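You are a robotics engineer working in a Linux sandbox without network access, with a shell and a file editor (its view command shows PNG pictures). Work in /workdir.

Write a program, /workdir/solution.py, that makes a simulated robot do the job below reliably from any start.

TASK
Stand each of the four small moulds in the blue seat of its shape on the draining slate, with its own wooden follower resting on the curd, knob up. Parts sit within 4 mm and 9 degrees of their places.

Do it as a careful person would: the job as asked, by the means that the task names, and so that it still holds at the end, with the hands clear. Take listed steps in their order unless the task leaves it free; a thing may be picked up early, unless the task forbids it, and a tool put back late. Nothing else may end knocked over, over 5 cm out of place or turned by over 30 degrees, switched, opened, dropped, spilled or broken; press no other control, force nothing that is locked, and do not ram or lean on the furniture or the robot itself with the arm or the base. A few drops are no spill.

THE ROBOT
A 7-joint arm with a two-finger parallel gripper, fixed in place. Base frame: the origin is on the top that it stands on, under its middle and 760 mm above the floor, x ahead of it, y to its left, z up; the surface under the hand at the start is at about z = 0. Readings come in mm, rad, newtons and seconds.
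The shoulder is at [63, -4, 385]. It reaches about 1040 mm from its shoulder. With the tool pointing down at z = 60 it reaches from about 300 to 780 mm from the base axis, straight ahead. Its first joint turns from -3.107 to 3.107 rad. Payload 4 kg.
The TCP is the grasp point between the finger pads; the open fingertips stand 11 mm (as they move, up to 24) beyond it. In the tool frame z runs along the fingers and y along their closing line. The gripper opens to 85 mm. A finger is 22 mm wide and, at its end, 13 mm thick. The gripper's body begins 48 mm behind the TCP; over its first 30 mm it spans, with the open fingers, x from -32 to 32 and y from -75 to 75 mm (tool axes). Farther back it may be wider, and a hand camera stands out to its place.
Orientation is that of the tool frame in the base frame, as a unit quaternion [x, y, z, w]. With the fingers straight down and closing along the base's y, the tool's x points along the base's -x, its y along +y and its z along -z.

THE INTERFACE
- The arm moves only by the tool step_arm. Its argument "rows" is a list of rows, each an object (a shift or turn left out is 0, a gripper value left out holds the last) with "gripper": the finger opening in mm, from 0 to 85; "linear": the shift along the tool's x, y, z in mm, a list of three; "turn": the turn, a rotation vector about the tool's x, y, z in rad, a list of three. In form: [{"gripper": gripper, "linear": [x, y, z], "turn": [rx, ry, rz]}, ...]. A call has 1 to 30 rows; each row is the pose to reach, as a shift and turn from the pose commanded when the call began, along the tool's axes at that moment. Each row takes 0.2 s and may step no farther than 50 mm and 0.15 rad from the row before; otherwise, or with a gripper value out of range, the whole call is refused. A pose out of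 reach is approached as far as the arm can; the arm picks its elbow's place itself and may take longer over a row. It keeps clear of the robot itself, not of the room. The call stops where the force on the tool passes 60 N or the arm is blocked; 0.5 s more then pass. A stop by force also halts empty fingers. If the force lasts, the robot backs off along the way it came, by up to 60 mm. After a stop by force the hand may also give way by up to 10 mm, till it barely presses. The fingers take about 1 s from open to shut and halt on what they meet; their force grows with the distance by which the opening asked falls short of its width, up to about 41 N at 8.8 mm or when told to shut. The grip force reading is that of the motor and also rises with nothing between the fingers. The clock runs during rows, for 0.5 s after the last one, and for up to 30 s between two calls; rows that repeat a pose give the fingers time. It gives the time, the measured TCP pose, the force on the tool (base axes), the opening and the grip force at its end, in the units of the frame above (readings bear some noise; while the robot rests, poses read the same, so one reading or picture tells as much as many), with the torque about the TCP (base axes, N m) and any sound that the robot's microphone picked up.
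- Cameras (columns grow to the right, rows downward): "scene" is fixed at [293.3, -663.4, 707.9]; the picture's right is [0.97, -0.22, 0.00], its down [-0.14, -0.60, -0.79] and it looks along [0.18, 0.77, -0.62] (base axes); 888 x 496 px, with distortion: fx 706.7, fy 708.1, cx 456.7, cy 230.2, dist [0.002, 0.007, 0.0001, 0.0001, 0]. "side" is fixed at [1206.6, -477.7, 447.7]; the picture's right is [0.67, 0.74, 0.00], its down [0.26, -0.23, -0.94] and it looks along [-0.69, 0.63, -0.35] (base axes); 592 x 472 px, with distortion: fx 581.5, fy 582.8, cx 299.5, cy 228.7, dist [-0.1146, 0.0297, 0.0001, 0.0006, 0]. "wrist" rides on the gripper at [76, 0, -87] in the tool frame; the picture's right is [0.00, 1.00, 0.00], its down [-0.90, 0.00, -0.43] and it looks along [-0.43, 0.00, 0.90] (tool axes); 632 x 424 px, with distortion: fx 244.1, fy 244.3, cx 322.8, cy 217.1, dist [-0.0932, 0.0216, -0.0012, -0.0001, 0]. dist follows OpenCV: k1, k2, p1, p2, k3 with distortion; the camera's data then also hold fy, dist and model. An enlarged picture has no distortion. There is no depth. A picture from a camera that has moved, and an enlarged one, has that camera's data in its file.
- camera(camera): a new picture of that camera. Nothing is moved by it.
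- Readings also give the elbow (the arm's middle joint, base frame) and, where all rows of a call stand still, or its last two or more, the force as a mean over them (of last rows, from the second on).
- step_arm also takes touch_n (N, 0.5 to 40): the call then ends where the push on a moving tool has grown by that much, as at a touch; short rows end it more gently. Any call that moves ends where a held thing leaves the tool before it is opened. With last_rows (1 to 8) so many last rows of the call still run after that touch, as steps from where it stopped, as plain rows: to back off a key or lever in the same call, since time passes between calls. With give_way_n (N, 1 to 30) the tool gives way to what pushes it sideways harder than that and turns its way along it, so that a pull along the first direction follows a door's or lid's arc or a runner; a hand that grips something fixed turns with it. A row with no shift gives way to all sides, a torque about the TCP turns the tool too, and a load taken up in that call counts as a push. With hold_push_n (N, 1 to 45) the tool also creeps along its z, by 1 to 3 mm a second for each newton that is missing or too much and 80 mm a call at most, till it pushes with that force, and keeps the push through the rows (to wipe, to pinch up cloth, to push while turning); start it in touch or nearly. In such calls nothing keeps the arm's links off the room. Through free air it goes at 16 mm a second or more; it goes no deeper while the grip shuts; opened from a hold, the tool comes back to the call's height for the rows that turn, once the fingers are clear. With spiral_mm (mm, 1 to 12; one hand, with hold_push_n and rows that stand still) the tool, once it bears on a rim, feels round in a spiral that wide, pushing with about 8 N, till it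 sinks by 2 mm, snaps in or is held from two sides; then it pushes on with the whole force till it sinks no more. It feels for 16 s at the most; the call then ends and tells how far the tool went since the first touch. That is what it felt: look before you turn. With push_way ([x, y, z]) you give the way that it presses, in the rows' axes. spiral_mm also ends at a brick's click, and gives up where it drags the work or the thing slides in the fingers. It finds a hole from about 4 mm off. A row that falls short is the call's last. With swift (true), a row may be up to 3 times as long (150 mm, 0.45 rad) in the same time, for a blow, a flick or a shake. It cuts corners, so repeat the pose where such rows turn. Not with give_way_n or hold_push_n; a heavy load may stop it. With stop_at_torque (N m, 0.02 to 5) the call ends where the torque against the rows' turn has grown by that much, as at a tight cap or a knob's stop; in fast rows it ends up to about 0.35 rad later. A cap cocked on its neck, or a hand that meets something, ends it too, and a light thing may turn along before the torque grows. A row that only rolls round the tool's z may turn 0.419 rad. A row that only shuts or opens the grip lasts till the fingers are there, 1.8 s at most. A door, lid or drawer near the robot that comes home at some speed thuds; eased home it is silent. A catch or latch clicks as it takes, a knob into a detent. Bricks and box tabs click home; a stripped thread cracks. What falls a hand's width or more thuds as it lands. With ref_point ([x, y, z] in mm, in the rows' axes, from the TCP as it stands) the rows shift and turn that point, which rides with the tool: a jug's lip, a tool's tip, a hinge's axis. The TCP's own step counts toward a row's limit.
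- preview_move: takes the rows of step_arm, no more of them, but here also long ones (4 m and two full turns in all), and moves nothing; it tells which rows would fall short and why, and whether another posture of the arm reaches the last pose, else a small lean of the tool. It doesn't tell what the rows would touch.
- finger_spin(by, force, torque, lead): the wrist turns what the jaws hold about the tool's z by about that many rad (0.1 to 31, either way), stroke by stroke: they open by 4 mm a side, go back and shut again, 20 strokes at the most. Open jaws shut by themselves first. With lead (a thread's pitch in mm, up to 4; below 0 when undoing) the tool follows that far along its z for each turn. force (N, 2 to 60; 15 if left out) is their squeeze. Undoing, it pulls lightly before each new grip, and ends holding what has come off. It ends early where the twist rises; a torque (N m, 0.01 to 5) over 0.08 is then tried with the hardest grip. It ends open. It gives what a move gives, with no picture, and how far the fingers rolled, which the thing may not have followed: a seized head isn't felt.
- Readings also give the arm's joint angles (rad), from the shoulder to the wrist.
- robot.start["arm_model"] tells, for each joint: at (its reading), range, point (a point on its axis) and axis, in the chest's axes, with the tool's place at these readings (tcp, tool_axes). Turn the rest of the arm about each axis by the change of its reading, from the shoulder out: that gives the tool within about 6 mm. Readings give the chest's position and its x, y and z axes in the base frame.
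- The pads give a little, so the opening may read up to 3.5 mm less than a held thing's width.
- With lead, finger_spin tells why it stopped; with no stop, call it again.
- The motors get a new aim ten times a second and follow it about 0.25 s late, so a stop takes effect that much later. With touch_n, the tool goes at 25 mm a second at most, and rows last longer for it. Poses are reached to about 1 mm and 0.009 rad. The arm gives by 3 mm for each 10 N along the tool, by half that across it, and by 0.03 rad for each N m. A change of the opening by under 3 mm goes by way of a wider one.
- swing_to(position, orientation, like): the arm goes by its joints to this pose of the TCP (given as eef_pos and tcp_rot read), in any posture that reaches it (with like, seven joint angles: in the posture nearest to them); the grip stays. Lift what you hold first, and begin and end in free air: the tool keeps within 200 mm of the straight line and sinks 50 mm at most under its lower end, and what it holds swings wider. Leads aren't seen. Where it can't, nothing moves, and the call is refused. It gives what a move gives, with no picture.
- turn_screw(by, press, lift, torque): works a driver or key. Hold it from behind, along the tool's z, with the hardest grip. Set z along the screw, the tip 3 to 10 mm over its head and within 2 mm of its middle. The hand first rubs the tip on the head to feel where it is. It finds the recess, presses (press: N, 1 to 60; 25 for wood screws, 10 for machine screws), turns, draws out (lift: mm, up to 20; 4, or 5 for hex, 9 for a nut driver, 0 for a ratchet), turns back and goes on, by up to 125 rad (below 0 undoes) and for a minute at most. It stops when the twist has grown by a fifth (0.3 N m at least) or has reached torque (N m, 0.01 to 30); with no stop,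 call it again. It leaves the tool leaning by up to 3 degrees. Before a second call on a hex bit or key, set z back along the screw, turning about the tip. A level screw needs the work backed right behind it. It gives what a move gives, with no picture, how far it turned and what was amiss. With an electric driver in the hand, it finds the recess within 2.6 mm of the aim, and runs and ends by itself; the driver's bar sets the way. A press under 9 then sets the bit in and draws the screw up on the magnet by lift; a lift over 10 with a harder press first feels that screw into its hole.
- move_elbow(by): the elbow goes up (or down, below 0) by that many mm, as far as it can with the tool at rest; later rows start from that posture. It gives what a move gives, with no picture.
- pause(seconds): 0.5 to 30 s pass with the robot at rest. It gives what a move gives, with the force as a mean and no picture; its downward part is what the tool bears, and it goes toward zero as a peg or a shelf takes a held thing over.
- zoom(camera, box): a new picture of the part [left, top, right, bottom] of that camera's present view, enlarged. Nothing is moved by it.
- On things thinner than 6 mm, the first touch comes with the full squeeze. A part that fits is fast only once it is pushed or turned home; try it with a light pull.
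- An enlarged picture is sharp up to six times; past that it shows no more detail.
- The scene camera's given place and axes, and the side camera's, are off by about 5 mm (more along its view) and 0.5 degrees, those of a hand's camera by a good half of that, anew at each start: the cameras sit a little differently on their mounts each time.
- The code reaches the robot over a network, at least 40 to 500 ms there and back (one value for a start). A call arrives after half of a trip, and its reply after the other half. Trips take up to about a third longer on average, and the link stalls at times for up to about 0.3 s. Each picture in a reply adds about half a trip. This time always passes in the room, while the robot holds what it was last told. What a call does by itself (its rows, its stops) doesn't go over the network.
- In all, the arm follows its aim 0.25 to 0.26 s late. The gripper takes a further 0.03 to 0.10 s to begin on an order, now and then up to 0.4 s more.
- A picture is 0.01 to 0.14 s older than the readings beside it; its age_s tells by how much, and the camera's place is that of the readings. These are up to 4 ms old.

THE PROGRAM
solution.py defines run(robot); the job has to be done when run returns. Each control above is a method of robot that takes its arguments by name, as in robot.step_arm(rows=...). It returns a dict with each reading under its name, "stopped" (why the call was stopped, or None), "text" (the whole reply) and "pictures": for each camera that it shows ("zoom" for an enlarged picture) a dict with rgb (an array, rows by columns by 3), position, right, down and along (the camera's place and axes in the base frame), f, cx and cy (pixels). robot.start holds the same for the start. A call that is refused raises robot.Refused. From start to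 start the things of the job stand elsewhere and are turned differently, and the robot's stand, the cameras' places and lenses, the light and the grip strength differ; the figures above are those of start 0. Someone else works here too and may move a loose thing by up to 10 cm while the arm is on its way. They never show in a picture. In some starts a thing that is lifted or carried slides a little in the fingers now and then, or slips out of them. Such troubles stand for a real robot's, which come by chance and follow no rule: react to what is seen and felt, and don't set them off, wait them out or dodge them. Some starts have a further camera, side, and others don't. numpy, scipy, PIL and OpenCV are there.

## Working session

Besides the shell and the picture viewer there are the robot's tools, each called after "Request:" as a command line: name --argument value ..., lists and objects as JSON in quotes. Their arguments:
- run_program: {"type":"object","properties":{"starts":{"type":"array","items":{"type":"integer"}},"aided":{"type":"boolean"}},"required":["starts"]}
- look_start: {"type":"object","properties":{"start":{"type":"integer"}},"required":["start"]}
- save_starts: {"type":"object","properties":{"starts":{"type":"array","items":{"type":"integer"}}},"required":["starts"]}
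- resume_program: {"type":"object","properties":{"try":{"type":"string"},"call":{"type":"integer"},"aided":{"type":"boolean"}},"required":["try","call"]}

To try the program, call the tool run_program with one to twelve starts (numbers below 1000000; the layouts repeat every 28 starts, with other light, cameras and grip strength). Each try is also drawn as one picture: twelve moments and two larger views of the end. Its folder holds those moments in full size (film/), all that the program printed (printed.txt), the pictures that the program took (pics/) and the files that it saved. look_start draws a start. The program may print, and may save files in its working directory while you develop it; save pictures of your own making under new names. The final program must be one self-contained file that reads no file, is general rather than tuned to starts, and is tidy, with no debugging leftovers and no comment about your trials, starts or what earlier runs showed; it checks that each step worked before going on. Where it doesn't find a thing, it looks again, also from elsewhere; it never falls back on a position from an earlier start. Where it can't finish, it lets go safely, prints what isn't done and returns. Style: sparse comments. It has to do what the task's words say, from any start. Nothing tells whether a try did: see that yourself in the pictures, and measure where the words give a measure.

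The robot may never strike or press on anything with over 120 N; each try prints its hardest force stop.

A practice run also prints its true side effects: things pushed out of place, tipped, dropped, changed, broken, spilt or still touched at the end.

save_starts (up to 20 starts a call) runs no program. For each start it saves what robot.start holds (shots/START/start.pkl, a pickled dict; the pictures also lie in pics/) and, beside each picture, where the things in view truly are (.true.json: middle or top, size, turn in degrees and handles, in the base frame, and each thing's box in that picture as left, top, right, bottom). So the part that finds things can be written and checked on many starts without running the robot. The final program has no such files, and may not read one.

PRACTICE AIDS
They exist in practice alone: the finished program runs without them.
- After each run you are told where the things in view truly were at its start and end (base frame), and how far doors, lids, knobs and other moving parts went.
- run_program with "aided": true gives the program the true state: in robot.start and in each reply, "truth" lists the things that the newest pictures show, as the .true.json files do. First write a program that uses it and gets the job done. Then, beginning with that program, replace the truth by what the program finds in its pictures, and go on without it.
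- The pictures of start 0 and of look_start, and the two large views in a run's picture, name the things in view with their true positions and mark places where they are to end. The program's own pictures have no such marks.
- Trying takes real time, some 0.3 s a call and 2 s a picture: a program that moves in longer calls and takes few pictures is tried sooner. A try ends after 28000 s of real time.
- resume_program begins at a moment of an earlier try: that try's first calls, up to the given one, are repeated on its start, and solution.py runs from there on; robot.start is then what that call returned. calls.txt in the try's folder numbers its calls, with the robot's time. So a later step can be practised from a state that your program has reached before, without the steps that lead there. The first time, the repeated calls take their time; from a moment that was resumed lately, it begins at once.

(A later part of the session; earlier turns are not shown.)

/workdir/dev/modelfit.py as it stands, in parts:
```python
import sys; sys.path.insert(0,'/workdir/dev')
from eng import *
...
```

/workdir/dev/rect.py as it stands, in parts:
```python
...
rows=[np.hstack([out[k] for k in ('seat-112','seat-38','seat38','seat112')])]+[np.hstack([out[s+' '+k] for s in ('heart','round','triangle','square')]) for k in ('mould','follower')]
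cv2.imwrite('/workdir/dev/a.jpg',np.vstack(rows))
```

Request:
run_program --starts '[28,29,33,34,35,37,38,40,41,44,45,50]' --aided true

```text
start 28: the program ran to its end; ended at 94 s after 39 calls; force stops 0; side effects: none; picture: runs/009_start28/film.png
truly, at the start (base frame, mm): heart mould middle [373.0, -14.0, 24.0], turned 96.0 degrees; heart follower middle [347.0, 113.0, 20.0], turned -21.0 degrees; round mould middle [478.0, 12.0, 24.0], turned 180.0 degrees; round follower middle [891.0, 106.0, 20.0], turned 100.0 degrees; triangle mould middle [642.0, 18.0, 24.0], turned 68.0 degrees; triangle follower middle [499.0, -69.0, 20.0], turned 25.0 degrees; square mould middle [769.0, 28.0, 24.0], turned -124.0 degrees; square follower middle [534.0, 91.0, 20.0], turned 40.0 degrees; draining slate middle [745.0, -92.0, 12.0], turned 180.0 degrees; kitchen scale tare button middle [655.0, -194.0, 19.0], slid to -0.0 (shut 0.0, open 2.0)
truly, at the end (base frame, mm): heart mould middle [373.0, -14.0, 24.0], turned 96.0 degrees; heart follower middle [347.0, 113.0, 20.0], turned -21.0 degrees; round mould middle [478.0, 12.0, 24.0], turned 180.0 degrees; round follower middle [891.0, 106.0, 20.0], turned 100.0 degrees; triangle mould middle [642.0, 18.0, 24.0], turned 68.0 degrees; triangle follower middle [499.0, -69.0, 20.0], turned 25.0 degrees; square mould middle [769.0, 28.0, 24.0], turned -124.0 degrees; square follower middle [534.0, 91.0, 20.0], turned 40.0 degrees; draining slate middle [745.0, -92.0, 12.0], turned 180.0 degrees; cheesecloth middle [1179.0, -1.0, 0.0]; measuring jug middle [920.0, -250.0, 73.0], turned 20.0 degrees; kitchen scale tare button middle [655.0, -194.0, 19.0], slid to -0.0 (shut 0.0, open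 2.0); kitchen scale middle [710.0, -280.0, 9.0], turned 180.0 degrees
truly, parts that move: kitchen scale tare button slides from 0 (shut) to 2 (open) mm: -0 at the start, -0 to -0 on the way, -0 at the end

start 29: the program ran to its end; ended at 88 s after 40 calls; force stops 0; side effects: none; picture: runs/009_start29/film.png
truly, at the start (base frame, mm): heart mould middle [485.0, 388.0, 24.0], turned 164.0 degrees; heart follower middle [461.0, 565.0, 20.0], turned 167.0 degrees; round mould middle [396.0, 445.0, 24.0], turned 130.0 degrees; round follower middle [594.0, 346.0, 20.0], turned -155.0 degrees; triangle mould middle [546.0, 469.0, 24.0], turned -50.0 degrees; triangle follower middle [340.0, 546.0, 20.0], turned -56.0 degrees; square mould middle [759.0, 197.0, 24.0], turned -140.0 degrees; square follower middle [361.0, 383.0, 20.0], turned -46.0 degrees; measuring jug middle [544.0, -50.0, 73.0], turned -25.0 degrees; draining slate middle [532.0, 186.0, 12.0], turned 135.0 degrees; kitchen scale tare button middle [397.0, 177.0, 19.0], slid to -0.0 (shut 0.0, open 2.0); kitchen scale middle [375.0, 78.0, 9.0], turned 135.0 degrees; ladle middle [746.0, -202.0, 44.0], turned 137.0 degrees; ricotta basket middle [435.0, -180.0, 36.0], turned 135.0 degrees; dial thermometer middle [280.0, -204.0, 6.0], turned -125.0 degrees; wooden board middle [215.0, 220.0, 15.0], turned 151.0 degrees
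truly, at the end (base frame, mm): heart mould middle [485.0, 388.0, 24.0], turned 164.0 degrees; heart follower middle [461.0, 565.0, 20.0], turned 167.0 degrees; round mould middle [396.0, 445.0, 24.0], turned 130.0 degrees; round follower middle [594.0, 346.0, 20.0], turned -155.0 degrees; triangle mould middle [546.0, 469.0, 24.0], turned -50.0 degrees; triangle follower middle [340.0, 546.0, 20.0], turned -56.0 degrees; square mould middle [759.0, 197.0, 24.0], turned -140.0 degrees; square follower middle [361.0, 383.0, 20.0], turned -46.0 degrees; draining slate middle [532.0, 186.0, 12.0], turned 135.0 degrees; measuring jug middle [544.0, -50.0, 73.0], turned -25.0 degrees; cheesecloth middle [904.0, -56.0, 0.0]; kitchen scale tare button middle [397.0, 177.0, 19.0], slid to -0.0 (shut 0.0, open 2.0); ladle middle [746.0, -202.0, 44.0], turned 137.0 degrees; kitchen scale middle [375.0, 78.0, 9.0], turned 135.0 degrees
truly, parts that move: kitchen scale tare button slides from 0 (shut) to 2 (open) mm: -0 at the start, -0 to -0 on the way, -0 at the end

start 33: the program ran to its end; ended at 92 s after 41 calls; force stops 0; side effects: none; picture: runs/009_start33/film.png
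truly, at the start (base frame, mm): heart mould middle [551.0, 359.0, 24.0], turned -83.0 degrees; heart follower middle [400.0, 360.0, 20.0], turned 64.0 degrees; round mould middle [327.0, 445.0, 24.0], turned -21.0 degrees; round follower middle [637.0, 307.0, 20.0], turned -50.0 degrees; triangle mould middle [600.0, 244.0, 24.0], turned 128.0 degrees; triangle follower middle [460.0, 404.0, 20.0], turned 145.0 degrees; square mould middle [721.0, 198.0, 24.0], turned -172.0 degrees; square follower middle [510.0, 506.0, 20.0], turned -41.0 degrees; kitchen scale tare button middle [397.0, 177.0, 19.0], slid to -0.0 (shut 0.0, open 2.0); draining slate middle [532.0, 186.0, 12.0], turned 135.0 degrees; kitchen scale middle [375.0, 78.0, 9.0], turned 135.0 degrees; measuring jug middle [544.0, -50.0, 73.0], turned -25.0 degrees; wooden board middle [215.0, 220.0, 15.0], turned 151.0 degrees; ricotta basket middle [435.0, -180.0, 36.0], turned 135.0 degrees; dial thermometer middle [280.0, -204.0, 6.0], turned -125.0 degrees
truly, at the end (base frame, mm): heart mould middle [551.0, 359.0, 24.0], turned -83.0 degrees; heart follower middle [400.0, 360.0, 20.0], turned 64.0 degrees; round mould middle [327.0, 445.0, 24.0], turned -21.0 degrees; round follower middle [637.0, 307.0, 20.0], turned -50.0 degrees; triangle mould middle [600.0, 244.0, 24.0], turned 128.0 degrees; triangle follower middle [460.0, 404.0, 20.0], turned 145.0 degrees; square mould middle [721.0, 198.0, 24.0], turned -172.0 degrees; square follower middle [510.0, 506.0, 20.0], turned -41.0 degrees; draining slate middle [532.0, 186.0, 12.0], turned 135.0 degrees; measuring jug middle [544.0, -50.0, 73.0], turned -25.0 degrees; kitchen scale tare button middle [397.0, 177.0, 19.0], slid to -0.0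 (shut 0.0, open 2.0); cheesecloth middle [904.0, -56.0, 0.0]; ladle middle [746.0, -202.0, 44.0], turned 137.0 degrees; kitchen scale middle [375.0, 78.0, 9.0], turned 135.0 degrees
truly, parts that move: kitchen scale tare button slides from 0 (shut) to 2 (open) mm: -0 at the start, -0 to -0 on the way, -0 at the end

start 34: the program crashed; ended at 19 s after 8 calls; force stops 0; side effects: none; picture: runs/009_start34/film.png
truly, at the start (base frame, mm): heart mould middle [712.0, -33.0, 24.0], turned 158.0 degrees; heart follower middle [496.0, -15.0, 20.0], turned -136.0 degrees; round mould middle [382.0, -114.0, 24.0], turned 82.0 degrees; round follower middle [535.0, 69.0, 20.0], turned -9.0 degrees; triangle mould middle [827.0, -14.0, 24.0], turned 130.0 degrees; triangle follower middle [612.0, 31.0, 20.0], turned 144.0 degrees; square mould middle [507.0, -98.0, 24.0], turned -3.0 degrees; square follower middle [367.0, -9.0, 20.0], turned -84.0 degrees
truly, at the end (base frame, mm): heart mould middle [712.0, -33.0, 24.0], turned 158.0 degrees; heart follower middle [496.0, -15.0, 20.0], turned -136.0 degrees; round mould middle [382.0, -114.0, 24.0], turned 82.0 degrees; round follower middle [535.0, 69.0, 20.0], turned -9.0 degrees; triangle mould middle [827.0, -14.0, 24.0], turned 130.0 degrees; triangle follower middle [612.0, 31.0, 20.0], turned 144.0 degrees; square mould middle [507.0, -98.0, 24.0], turned -3.0 degrees; square follower middle [367.0, -9.0, 20.0], turned -84.0 degrees; wooden board middle [496.0, -342.0, 15.0], turned -164.0 degrees; dough scraper middle [318.0, -461.0, 9.0], turned 177.0 degrees; paper cup of salt middle [203.0, -331.0, 40.0], turned -80.0 degrees; dough scraper middle [276.0, -477.0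, 6.0], turned -1.0 degrees
Traceback (most recent call last):
  File "solution.py", line 369, in run
    c=np.array([*T['draining slate']['centre'][:2],20.]); b=bearing(c)
                 ~^^^^^^^^^^^^^^^^^^
KeyError: 'draining slate'

start 35: the program ran to its end; ended at 81 s after 36 calls; force stops 0; side effects: none; picture: runs/009_start35/film.png
truly, at the start (base frame, mm): heart mould middle [463.0, 54.0, 24.0], turned -102.0 degrees; heart follower middle [494.0, 134.0, 20.0], turned 161.0 degrees; round mould middle [332.0, 74.0, 24.0], turned 29.0 degrees; round follower middle [318.0, -16.0, 20.0], turned 139.0 degrees; triangle mould middle [598.0, 135.0, 24.0], turned 104.0 degrees; triangle follower middle [755.0, 123.0, 20.0], turned 114.0 degrees; square mould middle [578.0, 35.0, 24.0], turned 136.0 degrees; square follower middle [712.0, 16.0, 20.0], turned -23.0 degrees; wooden board middle [397.0, -292.0, 15.0], turned -164.0 degrees; kitchen scale tare button middle [555.0, -194.0, 19.0], slid to -0.0 (shut 0.0, open 2.0); kitchen scale middle [610.0, -280.0, 9.0], turned 180.0 degrees; dough scraper middle [218.0, -411.0, 9.0], turned 177.0 degrees; draining slate middle [645.0, -92.0, 12.0], turned -180.0 degrees
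truly, at the end (base frame, mm): heart mould middle [463.0, 54.0, 24.0], turned -102.0 degrees; heart follower middle [494.0, 134.0, 20.0], turned 161.0 degrees; round mould middle [332.0, 74.0, 24.0], turned 29.0 degrees; round follower middle [318.0, -16.0, 20.0], turned 139.0 degrees; triangle mould middle [598.0, 135.0, 24.0], turned 104.0 degrees; triangle follower middle [755.0, 123.0, 20.0], turned 114.0 degrees; square mould middle [578.0, 35.0, 24.0], turned 136.0 degrees; square follower middle [712.0, 16.0, 20.0], turned -23.0 degrees; draining slate middle [645.0, -92.0, 12.0], turned -180.0 degrees; kitchen scale tare button middle [555.0, -194.0, 19.0], slid to -0.0 (shut 0.0, open 2.0); measuring jug middle [820.0, -250.0, 73.0], turned 20.0 degrees; cheesecloth middle [1079.0, -1.0, 0.0]; kitchen scale middle [610.0, -280.0, 9.0], turned 180.0 degrees; ladle middle [1070.0, -215.0, 44.0], turned -178.0 degrees
truly, parts that move: kitchen scale tare button slides from 0 (shut) to 2 (open) mm: -0 at the start, -0 to -0 on the way, -0 at the end

start 37: the program ran to its end; ended at 77 s after 38 calls; force stops 0; side effects: none; picture: runs/009_start37/film.png
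truly, at the start (base frame, mm): heart mould middle [511.0, 29.0, 24.0], turned 4.0 degrees; heart follower middle [497.0, -119.0, 20.0], turned -56.0 degrees; round mould middle [361.0, 63.0, 24.0], turned -15.0 degrees; round follower middle [751.0, 77.0, 20.0], turned -176.0 degrees; triangle mould middle [747.0, -38.0, 24.0], turned -102.0 degrees; triangle follower middle [900.0, -21.0, 20.0], turned 170.0 degrees; square mould middle [622.0, -36.0, 24.0], turned -159.0 degrees; square follower middle [666.0, 42.0, 20.0], turned 7.0 degrees; draining slate middle [745.0, -142.0, 12.0], turned -180.0 degrees; kitchen scale tare button middle [655.0, -244.0, 19.0], slid to -0.0 (shut 0.0, open 2.0)
truly, at the end (base frame, mm): heart mould middle [511.0, 29.0, 24.0], turned 4.0 degrees; heart follower middle [497.0, -119.0, 20.0], turned -56.0 degrees; round mould middle [361.0, 63.0, 24.0], turned -15.0 degrees; round follower middle [751.0, 77.0, 20.0], turned -176.0 degrees; triangle mould middle [747.0, -38.0, 24.0], turned -102.0 degrees; triangle follower middle [900.0, -21.0, 20.0], turned 170.0 degrees; square mould middle [622.0, -36.0, 24.0], turned -159.0 degrees; square follower middle [666.0, 42.0, 20.0], turned 7.0 degrees; draining slate middle [745.0, -142.0, 12.0], turned -180.0 degrees; measuring jug middle [920.0, -300.0, 73.0], turned 20.0 degrees; cheesecloth middle [1179.0, -51.0, 0.0]; kitchen scale tare button middle [655.0, -244.0, 19.0], slid to -0.0 (shut 0.0, open 2.0); ladle middle [1170.0, -265.0, 44.0], turned -178.0 degrees; kitchen scale middle [710.0, -330.0, 9.0], turned 180.0 degrees
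truly, parts that move: kitchen scale tare button slides from 0 (shut) to 2 (open) mm: -0 at the start, -0 to -0 on the way, -0 at the end
stopped fell short [ 5.9148e+02  1.0000e-01  1.1070e+02 -8.5000e-01  4.0000e-01  0.0000e+00] [0.946, 1.525, 1.644, 1.663, 1.597, -1.237, -3.063]

start 38: the program ran to its end; ended at 91 s after 40 calls; force stops 0; side effects: none; picture: runs/009_start38/film.png
truly, at the start (base frame, mm): heart mould middle [369.0, 415.0, 24.0], turned 171.0 degrees; heart follower middle [469.0, 392.0, 20.0], turned -33.0 degrees; round mould middle [268.0, 485.0, 24.0], turned 61.0 degrees; round follower middle [624.0, 262.0, 20.0], turned -130.0 degrees; triangle mould middle [737.0, 182.0, 24.0], turned 166.0 degrees; triangle follower middle [654.0, 344.0, 20.0], turned -163.0 degrees; square mould middle [538.0, 507.0, 24.0], turned -49.0 degrees; square follower middle [532.0, 315.0, 20.0], turned 164.0 degrees; paper cup of salt middle [16.0, 436.0, 40.0], turned -125.0 degrees; steel dish middle [-65.0, 593.0, 16.0], turned 135.0 degrees; dough scraper middle [-36.0, 281.0, 6.0], turned -45.0 degrees; dough scraper middle [5.0, 262.0, 9.0], turned 132.0 degrees; wooden board middle [215.0, 220.0, 15.0], turned 151.0 degrees; skimmer middle [-165.0, 677.0, 20.0], turned 139.0 degrees
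truly, at the end (base frame, mm): heart mould middle [369.0, 415.0, 24.0], turned 171.0 degrees; heart follower middle [469.0, 392.0, 20.0], turned -33.0 degrees; round mould middle [268.0, 485.0, 24.0], turned 61.0 degrees; round follower middle [624.0, 262.0, 20.0], turned -130.0 degrees; triangle mould middle [737.0, 182.0, 24.0], turned 166.0 degrees; triangle follower middle [654.0, 344.0, 20.0], turned -163.0 degrees; square mould middle [538.0, 507.0, 24.0], turned -49.0 degrees; square follower middle [532.0, 315.0, 20.0], turned 164.0 degrees; draining slate middle [532.0, 186.0, 12.0], turned 135.0 degrees; measuring jug middle [544.0, -49.0, 73.0], turned -25.0 degrees; cheesecloth middle [904.0, -56.0, 0.0]; kitchen scale tare button middle [397.0, 177.0, 19.0], slid to -0.0 (shut 0.0, open 2.0); ladle middle [746.0, -202.0, 44.0], turned 137.0 degrees; kitchen scale middle [375.0, 78.0, 9.0], turned 135.0 degrees
truly, parts that move: kitchen scale tare button slides from 0 (shut) to 2 (open) mm: -0 at the start, -0 to -0 on the way, -0 at the end

start 40: the program ran to its end; ended at 75 s after 40 calls; force stops 0; side effects: none; picture: runs/009_start40/film.png
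truly, at the start (base frame, mm): heart mould middle [488.0, 65.0, 24.0], turned 119.0 degrees; heart follower middle [358.0, 128.0, 20.0], turned 14.0 degrees; round mould middle [693.0, 105.0, 24.0], turned -24.0 degrees; round follower middle [777.0, 30.0, 20.0], turned 106.0 degrees; triangle mould middle [910.0, -37.0, 24.0], turned 62.0 degrees; triangle follower middle [466.0, -71.0, 20.0], turned 68.0 degrees; square mould middle [605.0, 36.0, 24.0], turned 81.0 degrees; square follower middle [299.0, 34.0, 20.0], turned -86.0 degrees; wooden board middle [447.0, -292.0, 15.0], turned -164.0 degrees; kitchen scale tare button middle [605.0, -194.0, 19.0], slid to -0.0 (shut 0.0, open 2.0); dough scraper middle [268.0, -411.0, 9.0], turned 177.0 degrees; kitchen scale middle [660.0, -280.0, 9.0], turned 180.0 degrees; paper cup of salt middle [153.0, -281.0, 40.0], turned -80.0 degrees; draining slate middle [695.0, -92.0, 12.0], turned -180.0 degrees; dough scraper middle [226.0, -427.0, 6.0], turned 0.0 degrees
truly, at the end (base frame, mm): heart mould middle [488.0, 65.0, 24.0], turned 119.0 degrees; heart follower middle [358.0, 128.0, 20.0], turned 14.0 degrees; round mould middle [693.0, 105.0, 24.0], turned -24.0 degrees; round follower middle [777.0, 30.0, 20.0], turned 106.0 degrees; triangle mould middle [910.0, -37.0, 24.0], turned 62.0 degrees; triangle follower middle [466.0, -71.0, 20.0], turned 68.0 degrees; square mould middle [605.0, 36.0, 24.0], turned 81.0 degrees; square follower middle [299.0, 34.0, 20.0], turned -86.0 degrees; draining slate middle [695.0, -92.0, 12.0], turned -180.0 degrees; measuring jug middle [870.0, -250.0, 73.0], turned 20.0 degrees; ladle middle [1120.0, -215.0, 44.0], turned -178.0 degrees; cheesecloth middle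 [1129.0, -1.0, 0.0]; kitchen scale tare button middle [605.0, -194.0, 19.0], slid to -0.0 (shut 0.0, open 2.0); kitchen scale middle [660.0, -280.0, 9.0], turned 180.0 degrees; ricotta basket middle [885.0, -420.0, 36.0], turned 180.0 degrees
truly, parts that move: kitchen scale tare button slides from 0 (shut) to 2 (open) mm: -0 at the start, -0 to -0 on the way, -0 at the end

start 41: the program ran to its end; ended at 85 s after 39 calls; force stops 0; side effects: none; picture: runs/009_start41/film.png
truly, at the start (base frame, mm): heart mould middle [429.0, -115.0, 24.0], turned 8.0 degrees; heart follower middle [461.0, 61.0, 20.0], turned 42.0 degrees; round mould middle [328.0, -17.0, 24.0], turned 101.0 degrees; round follower middle [721.0, 63.0, 20.0], turned -33.0 degrees; triangle mould middle [711.0, -30.0, 24.0], turned 2.0 degrees; triangle follower middle [602.0, 42.0, 20.0], turned -123.0 degrees; square mould middle [523.0, -36.0, 24.0], turned -174.0 degrees; square follower middle [446.0, -31.0, 20.0], turned -121.0 degrees; draining slate middle [645.0, -142.0, 12.0], turned 180.0 degrees; kitchen scale tare button middle [555.0, -244.0, 19.0], slid to -0.0 (shut 0.0, open 2.0)
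truly, at the end (base frame, mm): heart mould middle [429.0, -115.0, 24.0], turned 8.0 degrees; heart follower middle [461.0, 61.0, 20.0], turned 42.0 degrees; round mould middle [328.0, -17.0, 24.0], turned 101.0 degrees; round follower middle [721.0, 63.0, 20.0], turned -33.0 degrees; triangle mould middle [711.0, -30.0, 24.0], turned 2.0 degrees; triangle follower middle [602.0, 42.0, 20.0], turned -123.0 degrees; square mould middle [588.0, -47.0, 24.0], turned 177.0 degrees; square follower middle [446.0, -31.0, 20.0], turned -121.0 degrees; draining slate middle [645.0, -142.0, 12.0], turned 180.0 degrees; kitchen scale tare button middle [555.0, -244.0, 19.0], slid to -0.0 (shut 0.0, open 2.0); measuring jug middle [820.0, -300.0, 73.0], turned 20.0 degrees; kitchen scale middle [610.0, -330.0, 9.0], turned 180.0 degrees; cheesecloth middle [1079.0, -51.0, 0.0]
truly, parts that move: kitchen scale tare button slides from 0 (shut) to 2 (open) mm: -0 at the start, -0 to -0 on the way, -0 at the end

start 44: the program crashed; ended at 16 s after 8 calls; force stops 0; side effects: none; picture: runs/009_start44/film.png
truly, at the start (base frame, mm): heart mould middle [467.0, -66.0, 24.0], turned 89.0 degrees; heart follower middle [636.0, 52.0, 20.0], turned -100.0 degrees; round mould middle [453.0, 21.0, 24.0], turned 176.0 degrees; round follower middle [831.0, 99.0, 20.0], turned -19.0 degrees; triangle mould middle [738.0, 36.0, 24.0], turned 158.0 degrees; triangle follower middle [881.0, 2.0, 20.0], turned -20.0 degrees; square mould middle [343.0, 39.0, 24.0], turned -86.0 degrees; square follower middle [534.0, 26.0, 20.0], turned -149.0 degrees; dough scraper middle [318.0, -411.0, 9.0], turned 177.0 degrees; wooden board middle [497.0,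 -292.0, 15.0], turned -164.0 degrees; dough scraper middle [276.0, -427.0, 6.0], turned 0.0 degrees; paper cup of salt middle [203.0, -281.0, 40.0], turned -80.0 degrees; kitchen scale tare button middle [655.0, -194.0, 19.0], slid to -0.0 (shut 0.0, open 2.0); kitchen scale middle [710.0, -280.0, 9.0], turned 180.0 degrees; teaspoon middle [650.0, -620.0, 7.0], turned -96.0 degrees; steel dish middle [35.0, -227.0, 16.0], turned -180.0 degrees
truly, at the end (base frame, mm): heart mould middle [467.0, -66.0, 24.0], turned 89.0 degrees; heart follower middle [636.0, 52.0, 20.0], turned -100.0 degrees; round mould middle [453.0, 21.0, 24.0], turned 176.0 degrees; round follower middle [831.0, 99.0, 20.0], turned -19.0 degrees; triangle mould middle [738.0, 36.0, 24.0], turned 158.0 degrees; triangle follower middle [881.0, 2.0, 20.0], turned -20.0 degrees; square mould middle [343.0, 39.0, 24.0], turned -86.0 degrees; square follower middle [534.0, 26.0, 20.0], turned -149.0 degrees
truly, parts that move: kitchen scale tare button slides from 0 (shut) to 2 (open) mm: -0 at the start, -0 to -0 on the way, -0 at the end
Traceback (most recent call last):
  File "solution.py", line 369, in run
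    c=np.array([*T['draining slate']['centre'][:2],20.]); b=bearing(c)
                 ~^^^^^^^^^^^^^^^^^^
KeyError: 'draining slate'

start 45: the program ran to its end; ended at 92 s after 41 calls; force stops 0; side effects: none; picture: runs/009_start45/film.png
truly, at the start (base frame, mm): heart mould middle [559.0, 355.0, 24.0], turned 3.0 degrees; heart follower middle [333.0, 536.0, 20.0], turned 96.0 degrees; round mould middle [435.0, 472.0, 24.0], turned 117.0 degrees; round follower middle [493.0, 403.0, 20.0], turned -138.0 degrees; triangle mould middle [639.0, 296.0, 24.0], turned -114.0 degrees; triangle follower middle [609.0, 434.0, 20.0], turned 153.0 degrees; square mould middle [363.0, 417.0, 24.0], turned -113.0 degrees; square follower middle [553.0, 481.0, 20.0], turned -17.0 degrees; paper cup of salt middle [16.0, 436.0, 40.0], turned -125.0 degrees; wooden board middle [215.0, 220.0, 15.0], turned 151.0 degrees; steel dish middle [-65.0, 593.0, 16.0], turned 135.0 degrees; dough scraper middle [5.0, 262.0, 9.0], turned 132.0 degrees; kitchen scale tare button middle [397.0, 177.0, 19.0], slid to -0.0 (shut 0.0, open 2.0); dough scraper middle [-36.0, 281.0, 6.0], turned -46.0 degrees
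truly, at the end (base frame, mm): heart mould middle [559.0, 355.0, 24.0], turned 3.0 degrees; heart follower middle [333.0, 536.0, 20.0], turned 96.0 degrees; round mould middle [435.0, 472.0, 24.0], turned 117.0 degrees; round follower middle [493.0, 403.0, 20.0], turned -138.0 degrees; triangle mould middle [639.0, 296.0, 24.0], turned -114.0 degrees; triangle follower middle [609.0, 434.0, 20.0], turned 153.0 degrees; square mould middle [363.0, 417.0, 24.0], turned -113.0 degrees; square follower middle [553.0, 481.0, 20.0], turned -17.0 degrees; draining slate middle [532.0, 186.0, 12.0], turned 135.0 degrees; kitchen scale tare button middle [397.0, 177.0, 19.0], slid to -0.0 (shut 0.0, open 2.0); kitchen scale middle [375.0, 78.0, 9.0], turned 135.0 degrees; measuring jug middle [544.0, -50.0, 73.0], turned -25.0 degrees; wooden board middle [215.0, 220.0, 15.0], turned 151.0 degrees
truly, parts that move: kitchen scale tare button slides from 0 (shut) to 2 (open) mm: -0 at the start, -0 to -0 on the way, -0 at the end

start 50: the program ran to its end; ended at 87 s after 39 calls; force stops 0; side effects: none; picture: runs/009_start50/film.png
truly, at the start (base frame, mm): heart mould middle [343.0, -96.0, 24.0], turned 16.0 degrees; heart follower middle [457.0, -77.0, 20.0], turned -40.0 degrees; round mould middle [384.0, 5.0, 24.0], turned -79.0 degrees; round follower middle [730.0, 67.0, 20.0], turned -171.0 degrees; triangle mould middle [789.0, -38.0, 24.0], turned -12.0 degrees; triangle follower middle [605.0, 67.0, 20.0], turned -62.0 degrees; square mould middle [654.0, -23.0, 24.0], turned 170.0 degrees; square follower middle [471.0, 88.0, 20.0], turned 79.0 degrees
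truly, at the end (base frame, mm): heart mould middle [343.0, -96.0, 24.0], turned 16.0 degrees; heart follower middle [457.0, -77.0, 20.0], turned -40.0 degrees; round mould middle [384.0, 5.0, 24.0], turned -79.0 degrees; round follower middle [730.0, 67.0, 20.0], turned -171.0 degrees; triangle mould middle [869.0, -1.0, 24.0], turned -9.0 degrees; triangle follower middle [605.0, 67.0, 20.0], turned -62.0 degrees; square mould middle [654.0, -23.0, 24.0], turned 170.0 degrees; square follower middle [471.0, 88.0, 20.0], turned 79.0 degrees; draining slate middle [695.0, -142.0, 12.0], turned 180.0 degrees; kitchen scale tare button middle [605.0, -244.0, 19.0], slid to -0.0 (shut 0.0, open 2.0); measuring jug middle [870.0, -300.0, 73.0], turned 20.0 degrees; kitchen scale middle [660.0, -330.0, 9.0], turned 180.0 degrees; ladle middle [1120.0, -266.0, 44.0], turned -178.0 degrees; cheesecloth middle [1129.0, -51.0, 0.0]; wooden board middle [446.0, -342.0, 15.0], turned -164.0 degrees
truly, parts that move: kitchen scale tare button slides from 0 (shut) to 2 (open) mm: -0 at the start, -0 to -0 on the way, -0 at the end
```

```bash
cd /workdir; cat > dev/data.py <<'E'
import pickle, glob, cv2, numpy as np, sys
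sys.path.insert(0,'/workdir')
def load(run):
    L=pickle.load(open(run+'/log.pkl','rb'))
    for l in L: l['pic']['rgb']=cv2.imdecode(l['pic'].pop('png'),1)
    return L
RUNS=sorted(glob.glob('/workdir/runs/008_*')+glob.glob('/workdir/runs/009_*'))
def sheet(ims,cols,path,size=(474,316)):
    ims=[cv2.resize(i,size,interpolation=cv2.INTER_AREA) for i in ims]
    while len(ims)%cols: ims.append(np.zeros_like(ims[0]))
    cv2.imwrite(path,np.vstack([np.hstack(ims[i:i+cols]) for i in range(0,len(ims),cols)]))
E
python3 - <<'E'
import sys; sys.path.insert(0,'/workdir/dev')
from data import *
ims=[]
for r in RUNS:
    S=[l for l in load(r) if l['tag']=='survey']
    ims.append(S[0]['pic']['rgb'][...,::-1].copy()); cv2.putText(ims[-1],r[-7:],(5,25),0,0.9,(0,255,255),2)
L=load(RUNS[0]); ims+= [L[1]['pic']['rgb'][...,::-1],[l for l in L if l['tag']=='survey'][-1]['pic']['rgb'][...,::-1]]
sheet(ims,4,'/workdir/dev/a.jpg')
E
```

```text
Traceback (most recent call last):
  File "<stdin>", line 5, in <module>
  File "/workdir/dev/data.py", line 4, in load
    L=pickle.load(open(run+'/log.pkl','rb'))
                  ~~~~^^^^^^^^^^^^^^^^^^^^^
FileNotFoundError: [Errno 2] No such file or directory: '/workdir/runs/009_start34/log.pkl'
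```

View /workdir/dev/a.jpg

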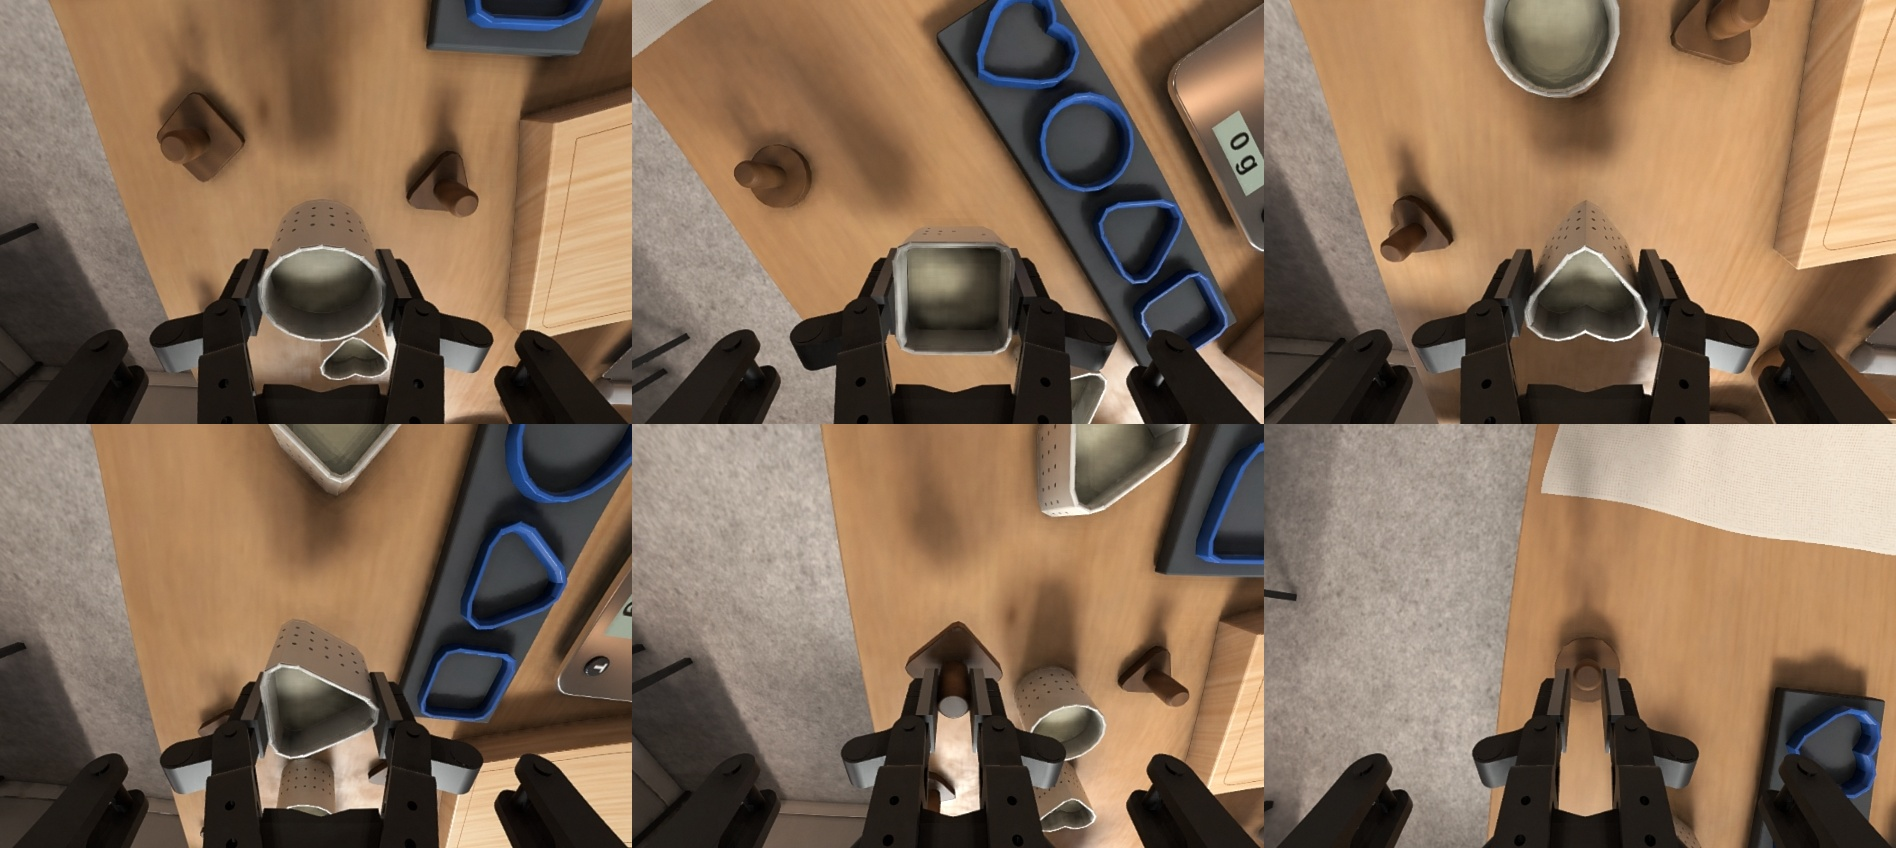

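```bash
cd /workdir; sed -i "s#^RUNS=.*#RUNS=sorted(p[:-8] for p in glob.glob('/workdir/runs/00[89]_*/log.pkl'))#" dev/data.py
python3 - <<'E'
import sys; sys.path.insert(0,'/workdir/dev')
from data import *
ims=[]
for r in RUNS:
    S=[l for l in load(r) if l['tag']=='survey']
    ims.append(S[0]['pic']['rgb'][...,::-1].copy()); cv2.putText(ims[-1],r[-7:],(5,25),0,0.9,(0,255,255),2)
L=load(RUNS[0]); ims+= [L[1]['pic']['rgb'][...,::-1],[l for l in L if l['tag']=='survey'][-1]['pic']['rgb'][...,::-1],L[3]['pic']['rgb'][...,::-1],L[6]['pic']['rgb'][...,::-1]]
sheet(ims,4,'/workdir/dev/a.jpg')
E
grep -o '"name": "measuring jug[^}]*' shots/2/pics/*.true.json | head -1
```

```text
shots/2/pics/000_scene.true.json:"name": "measuring jug", "centre": [544.0, -50.0, 73.0], "size": [173.0, 120.0, 145.0], "yaw": -25.0, "tilt": 0, "foot_top_z": [0.0, 145.0], "handles": [[617.0, -83.0, 80.0]], "box": [307, 66, 398, 169]
```

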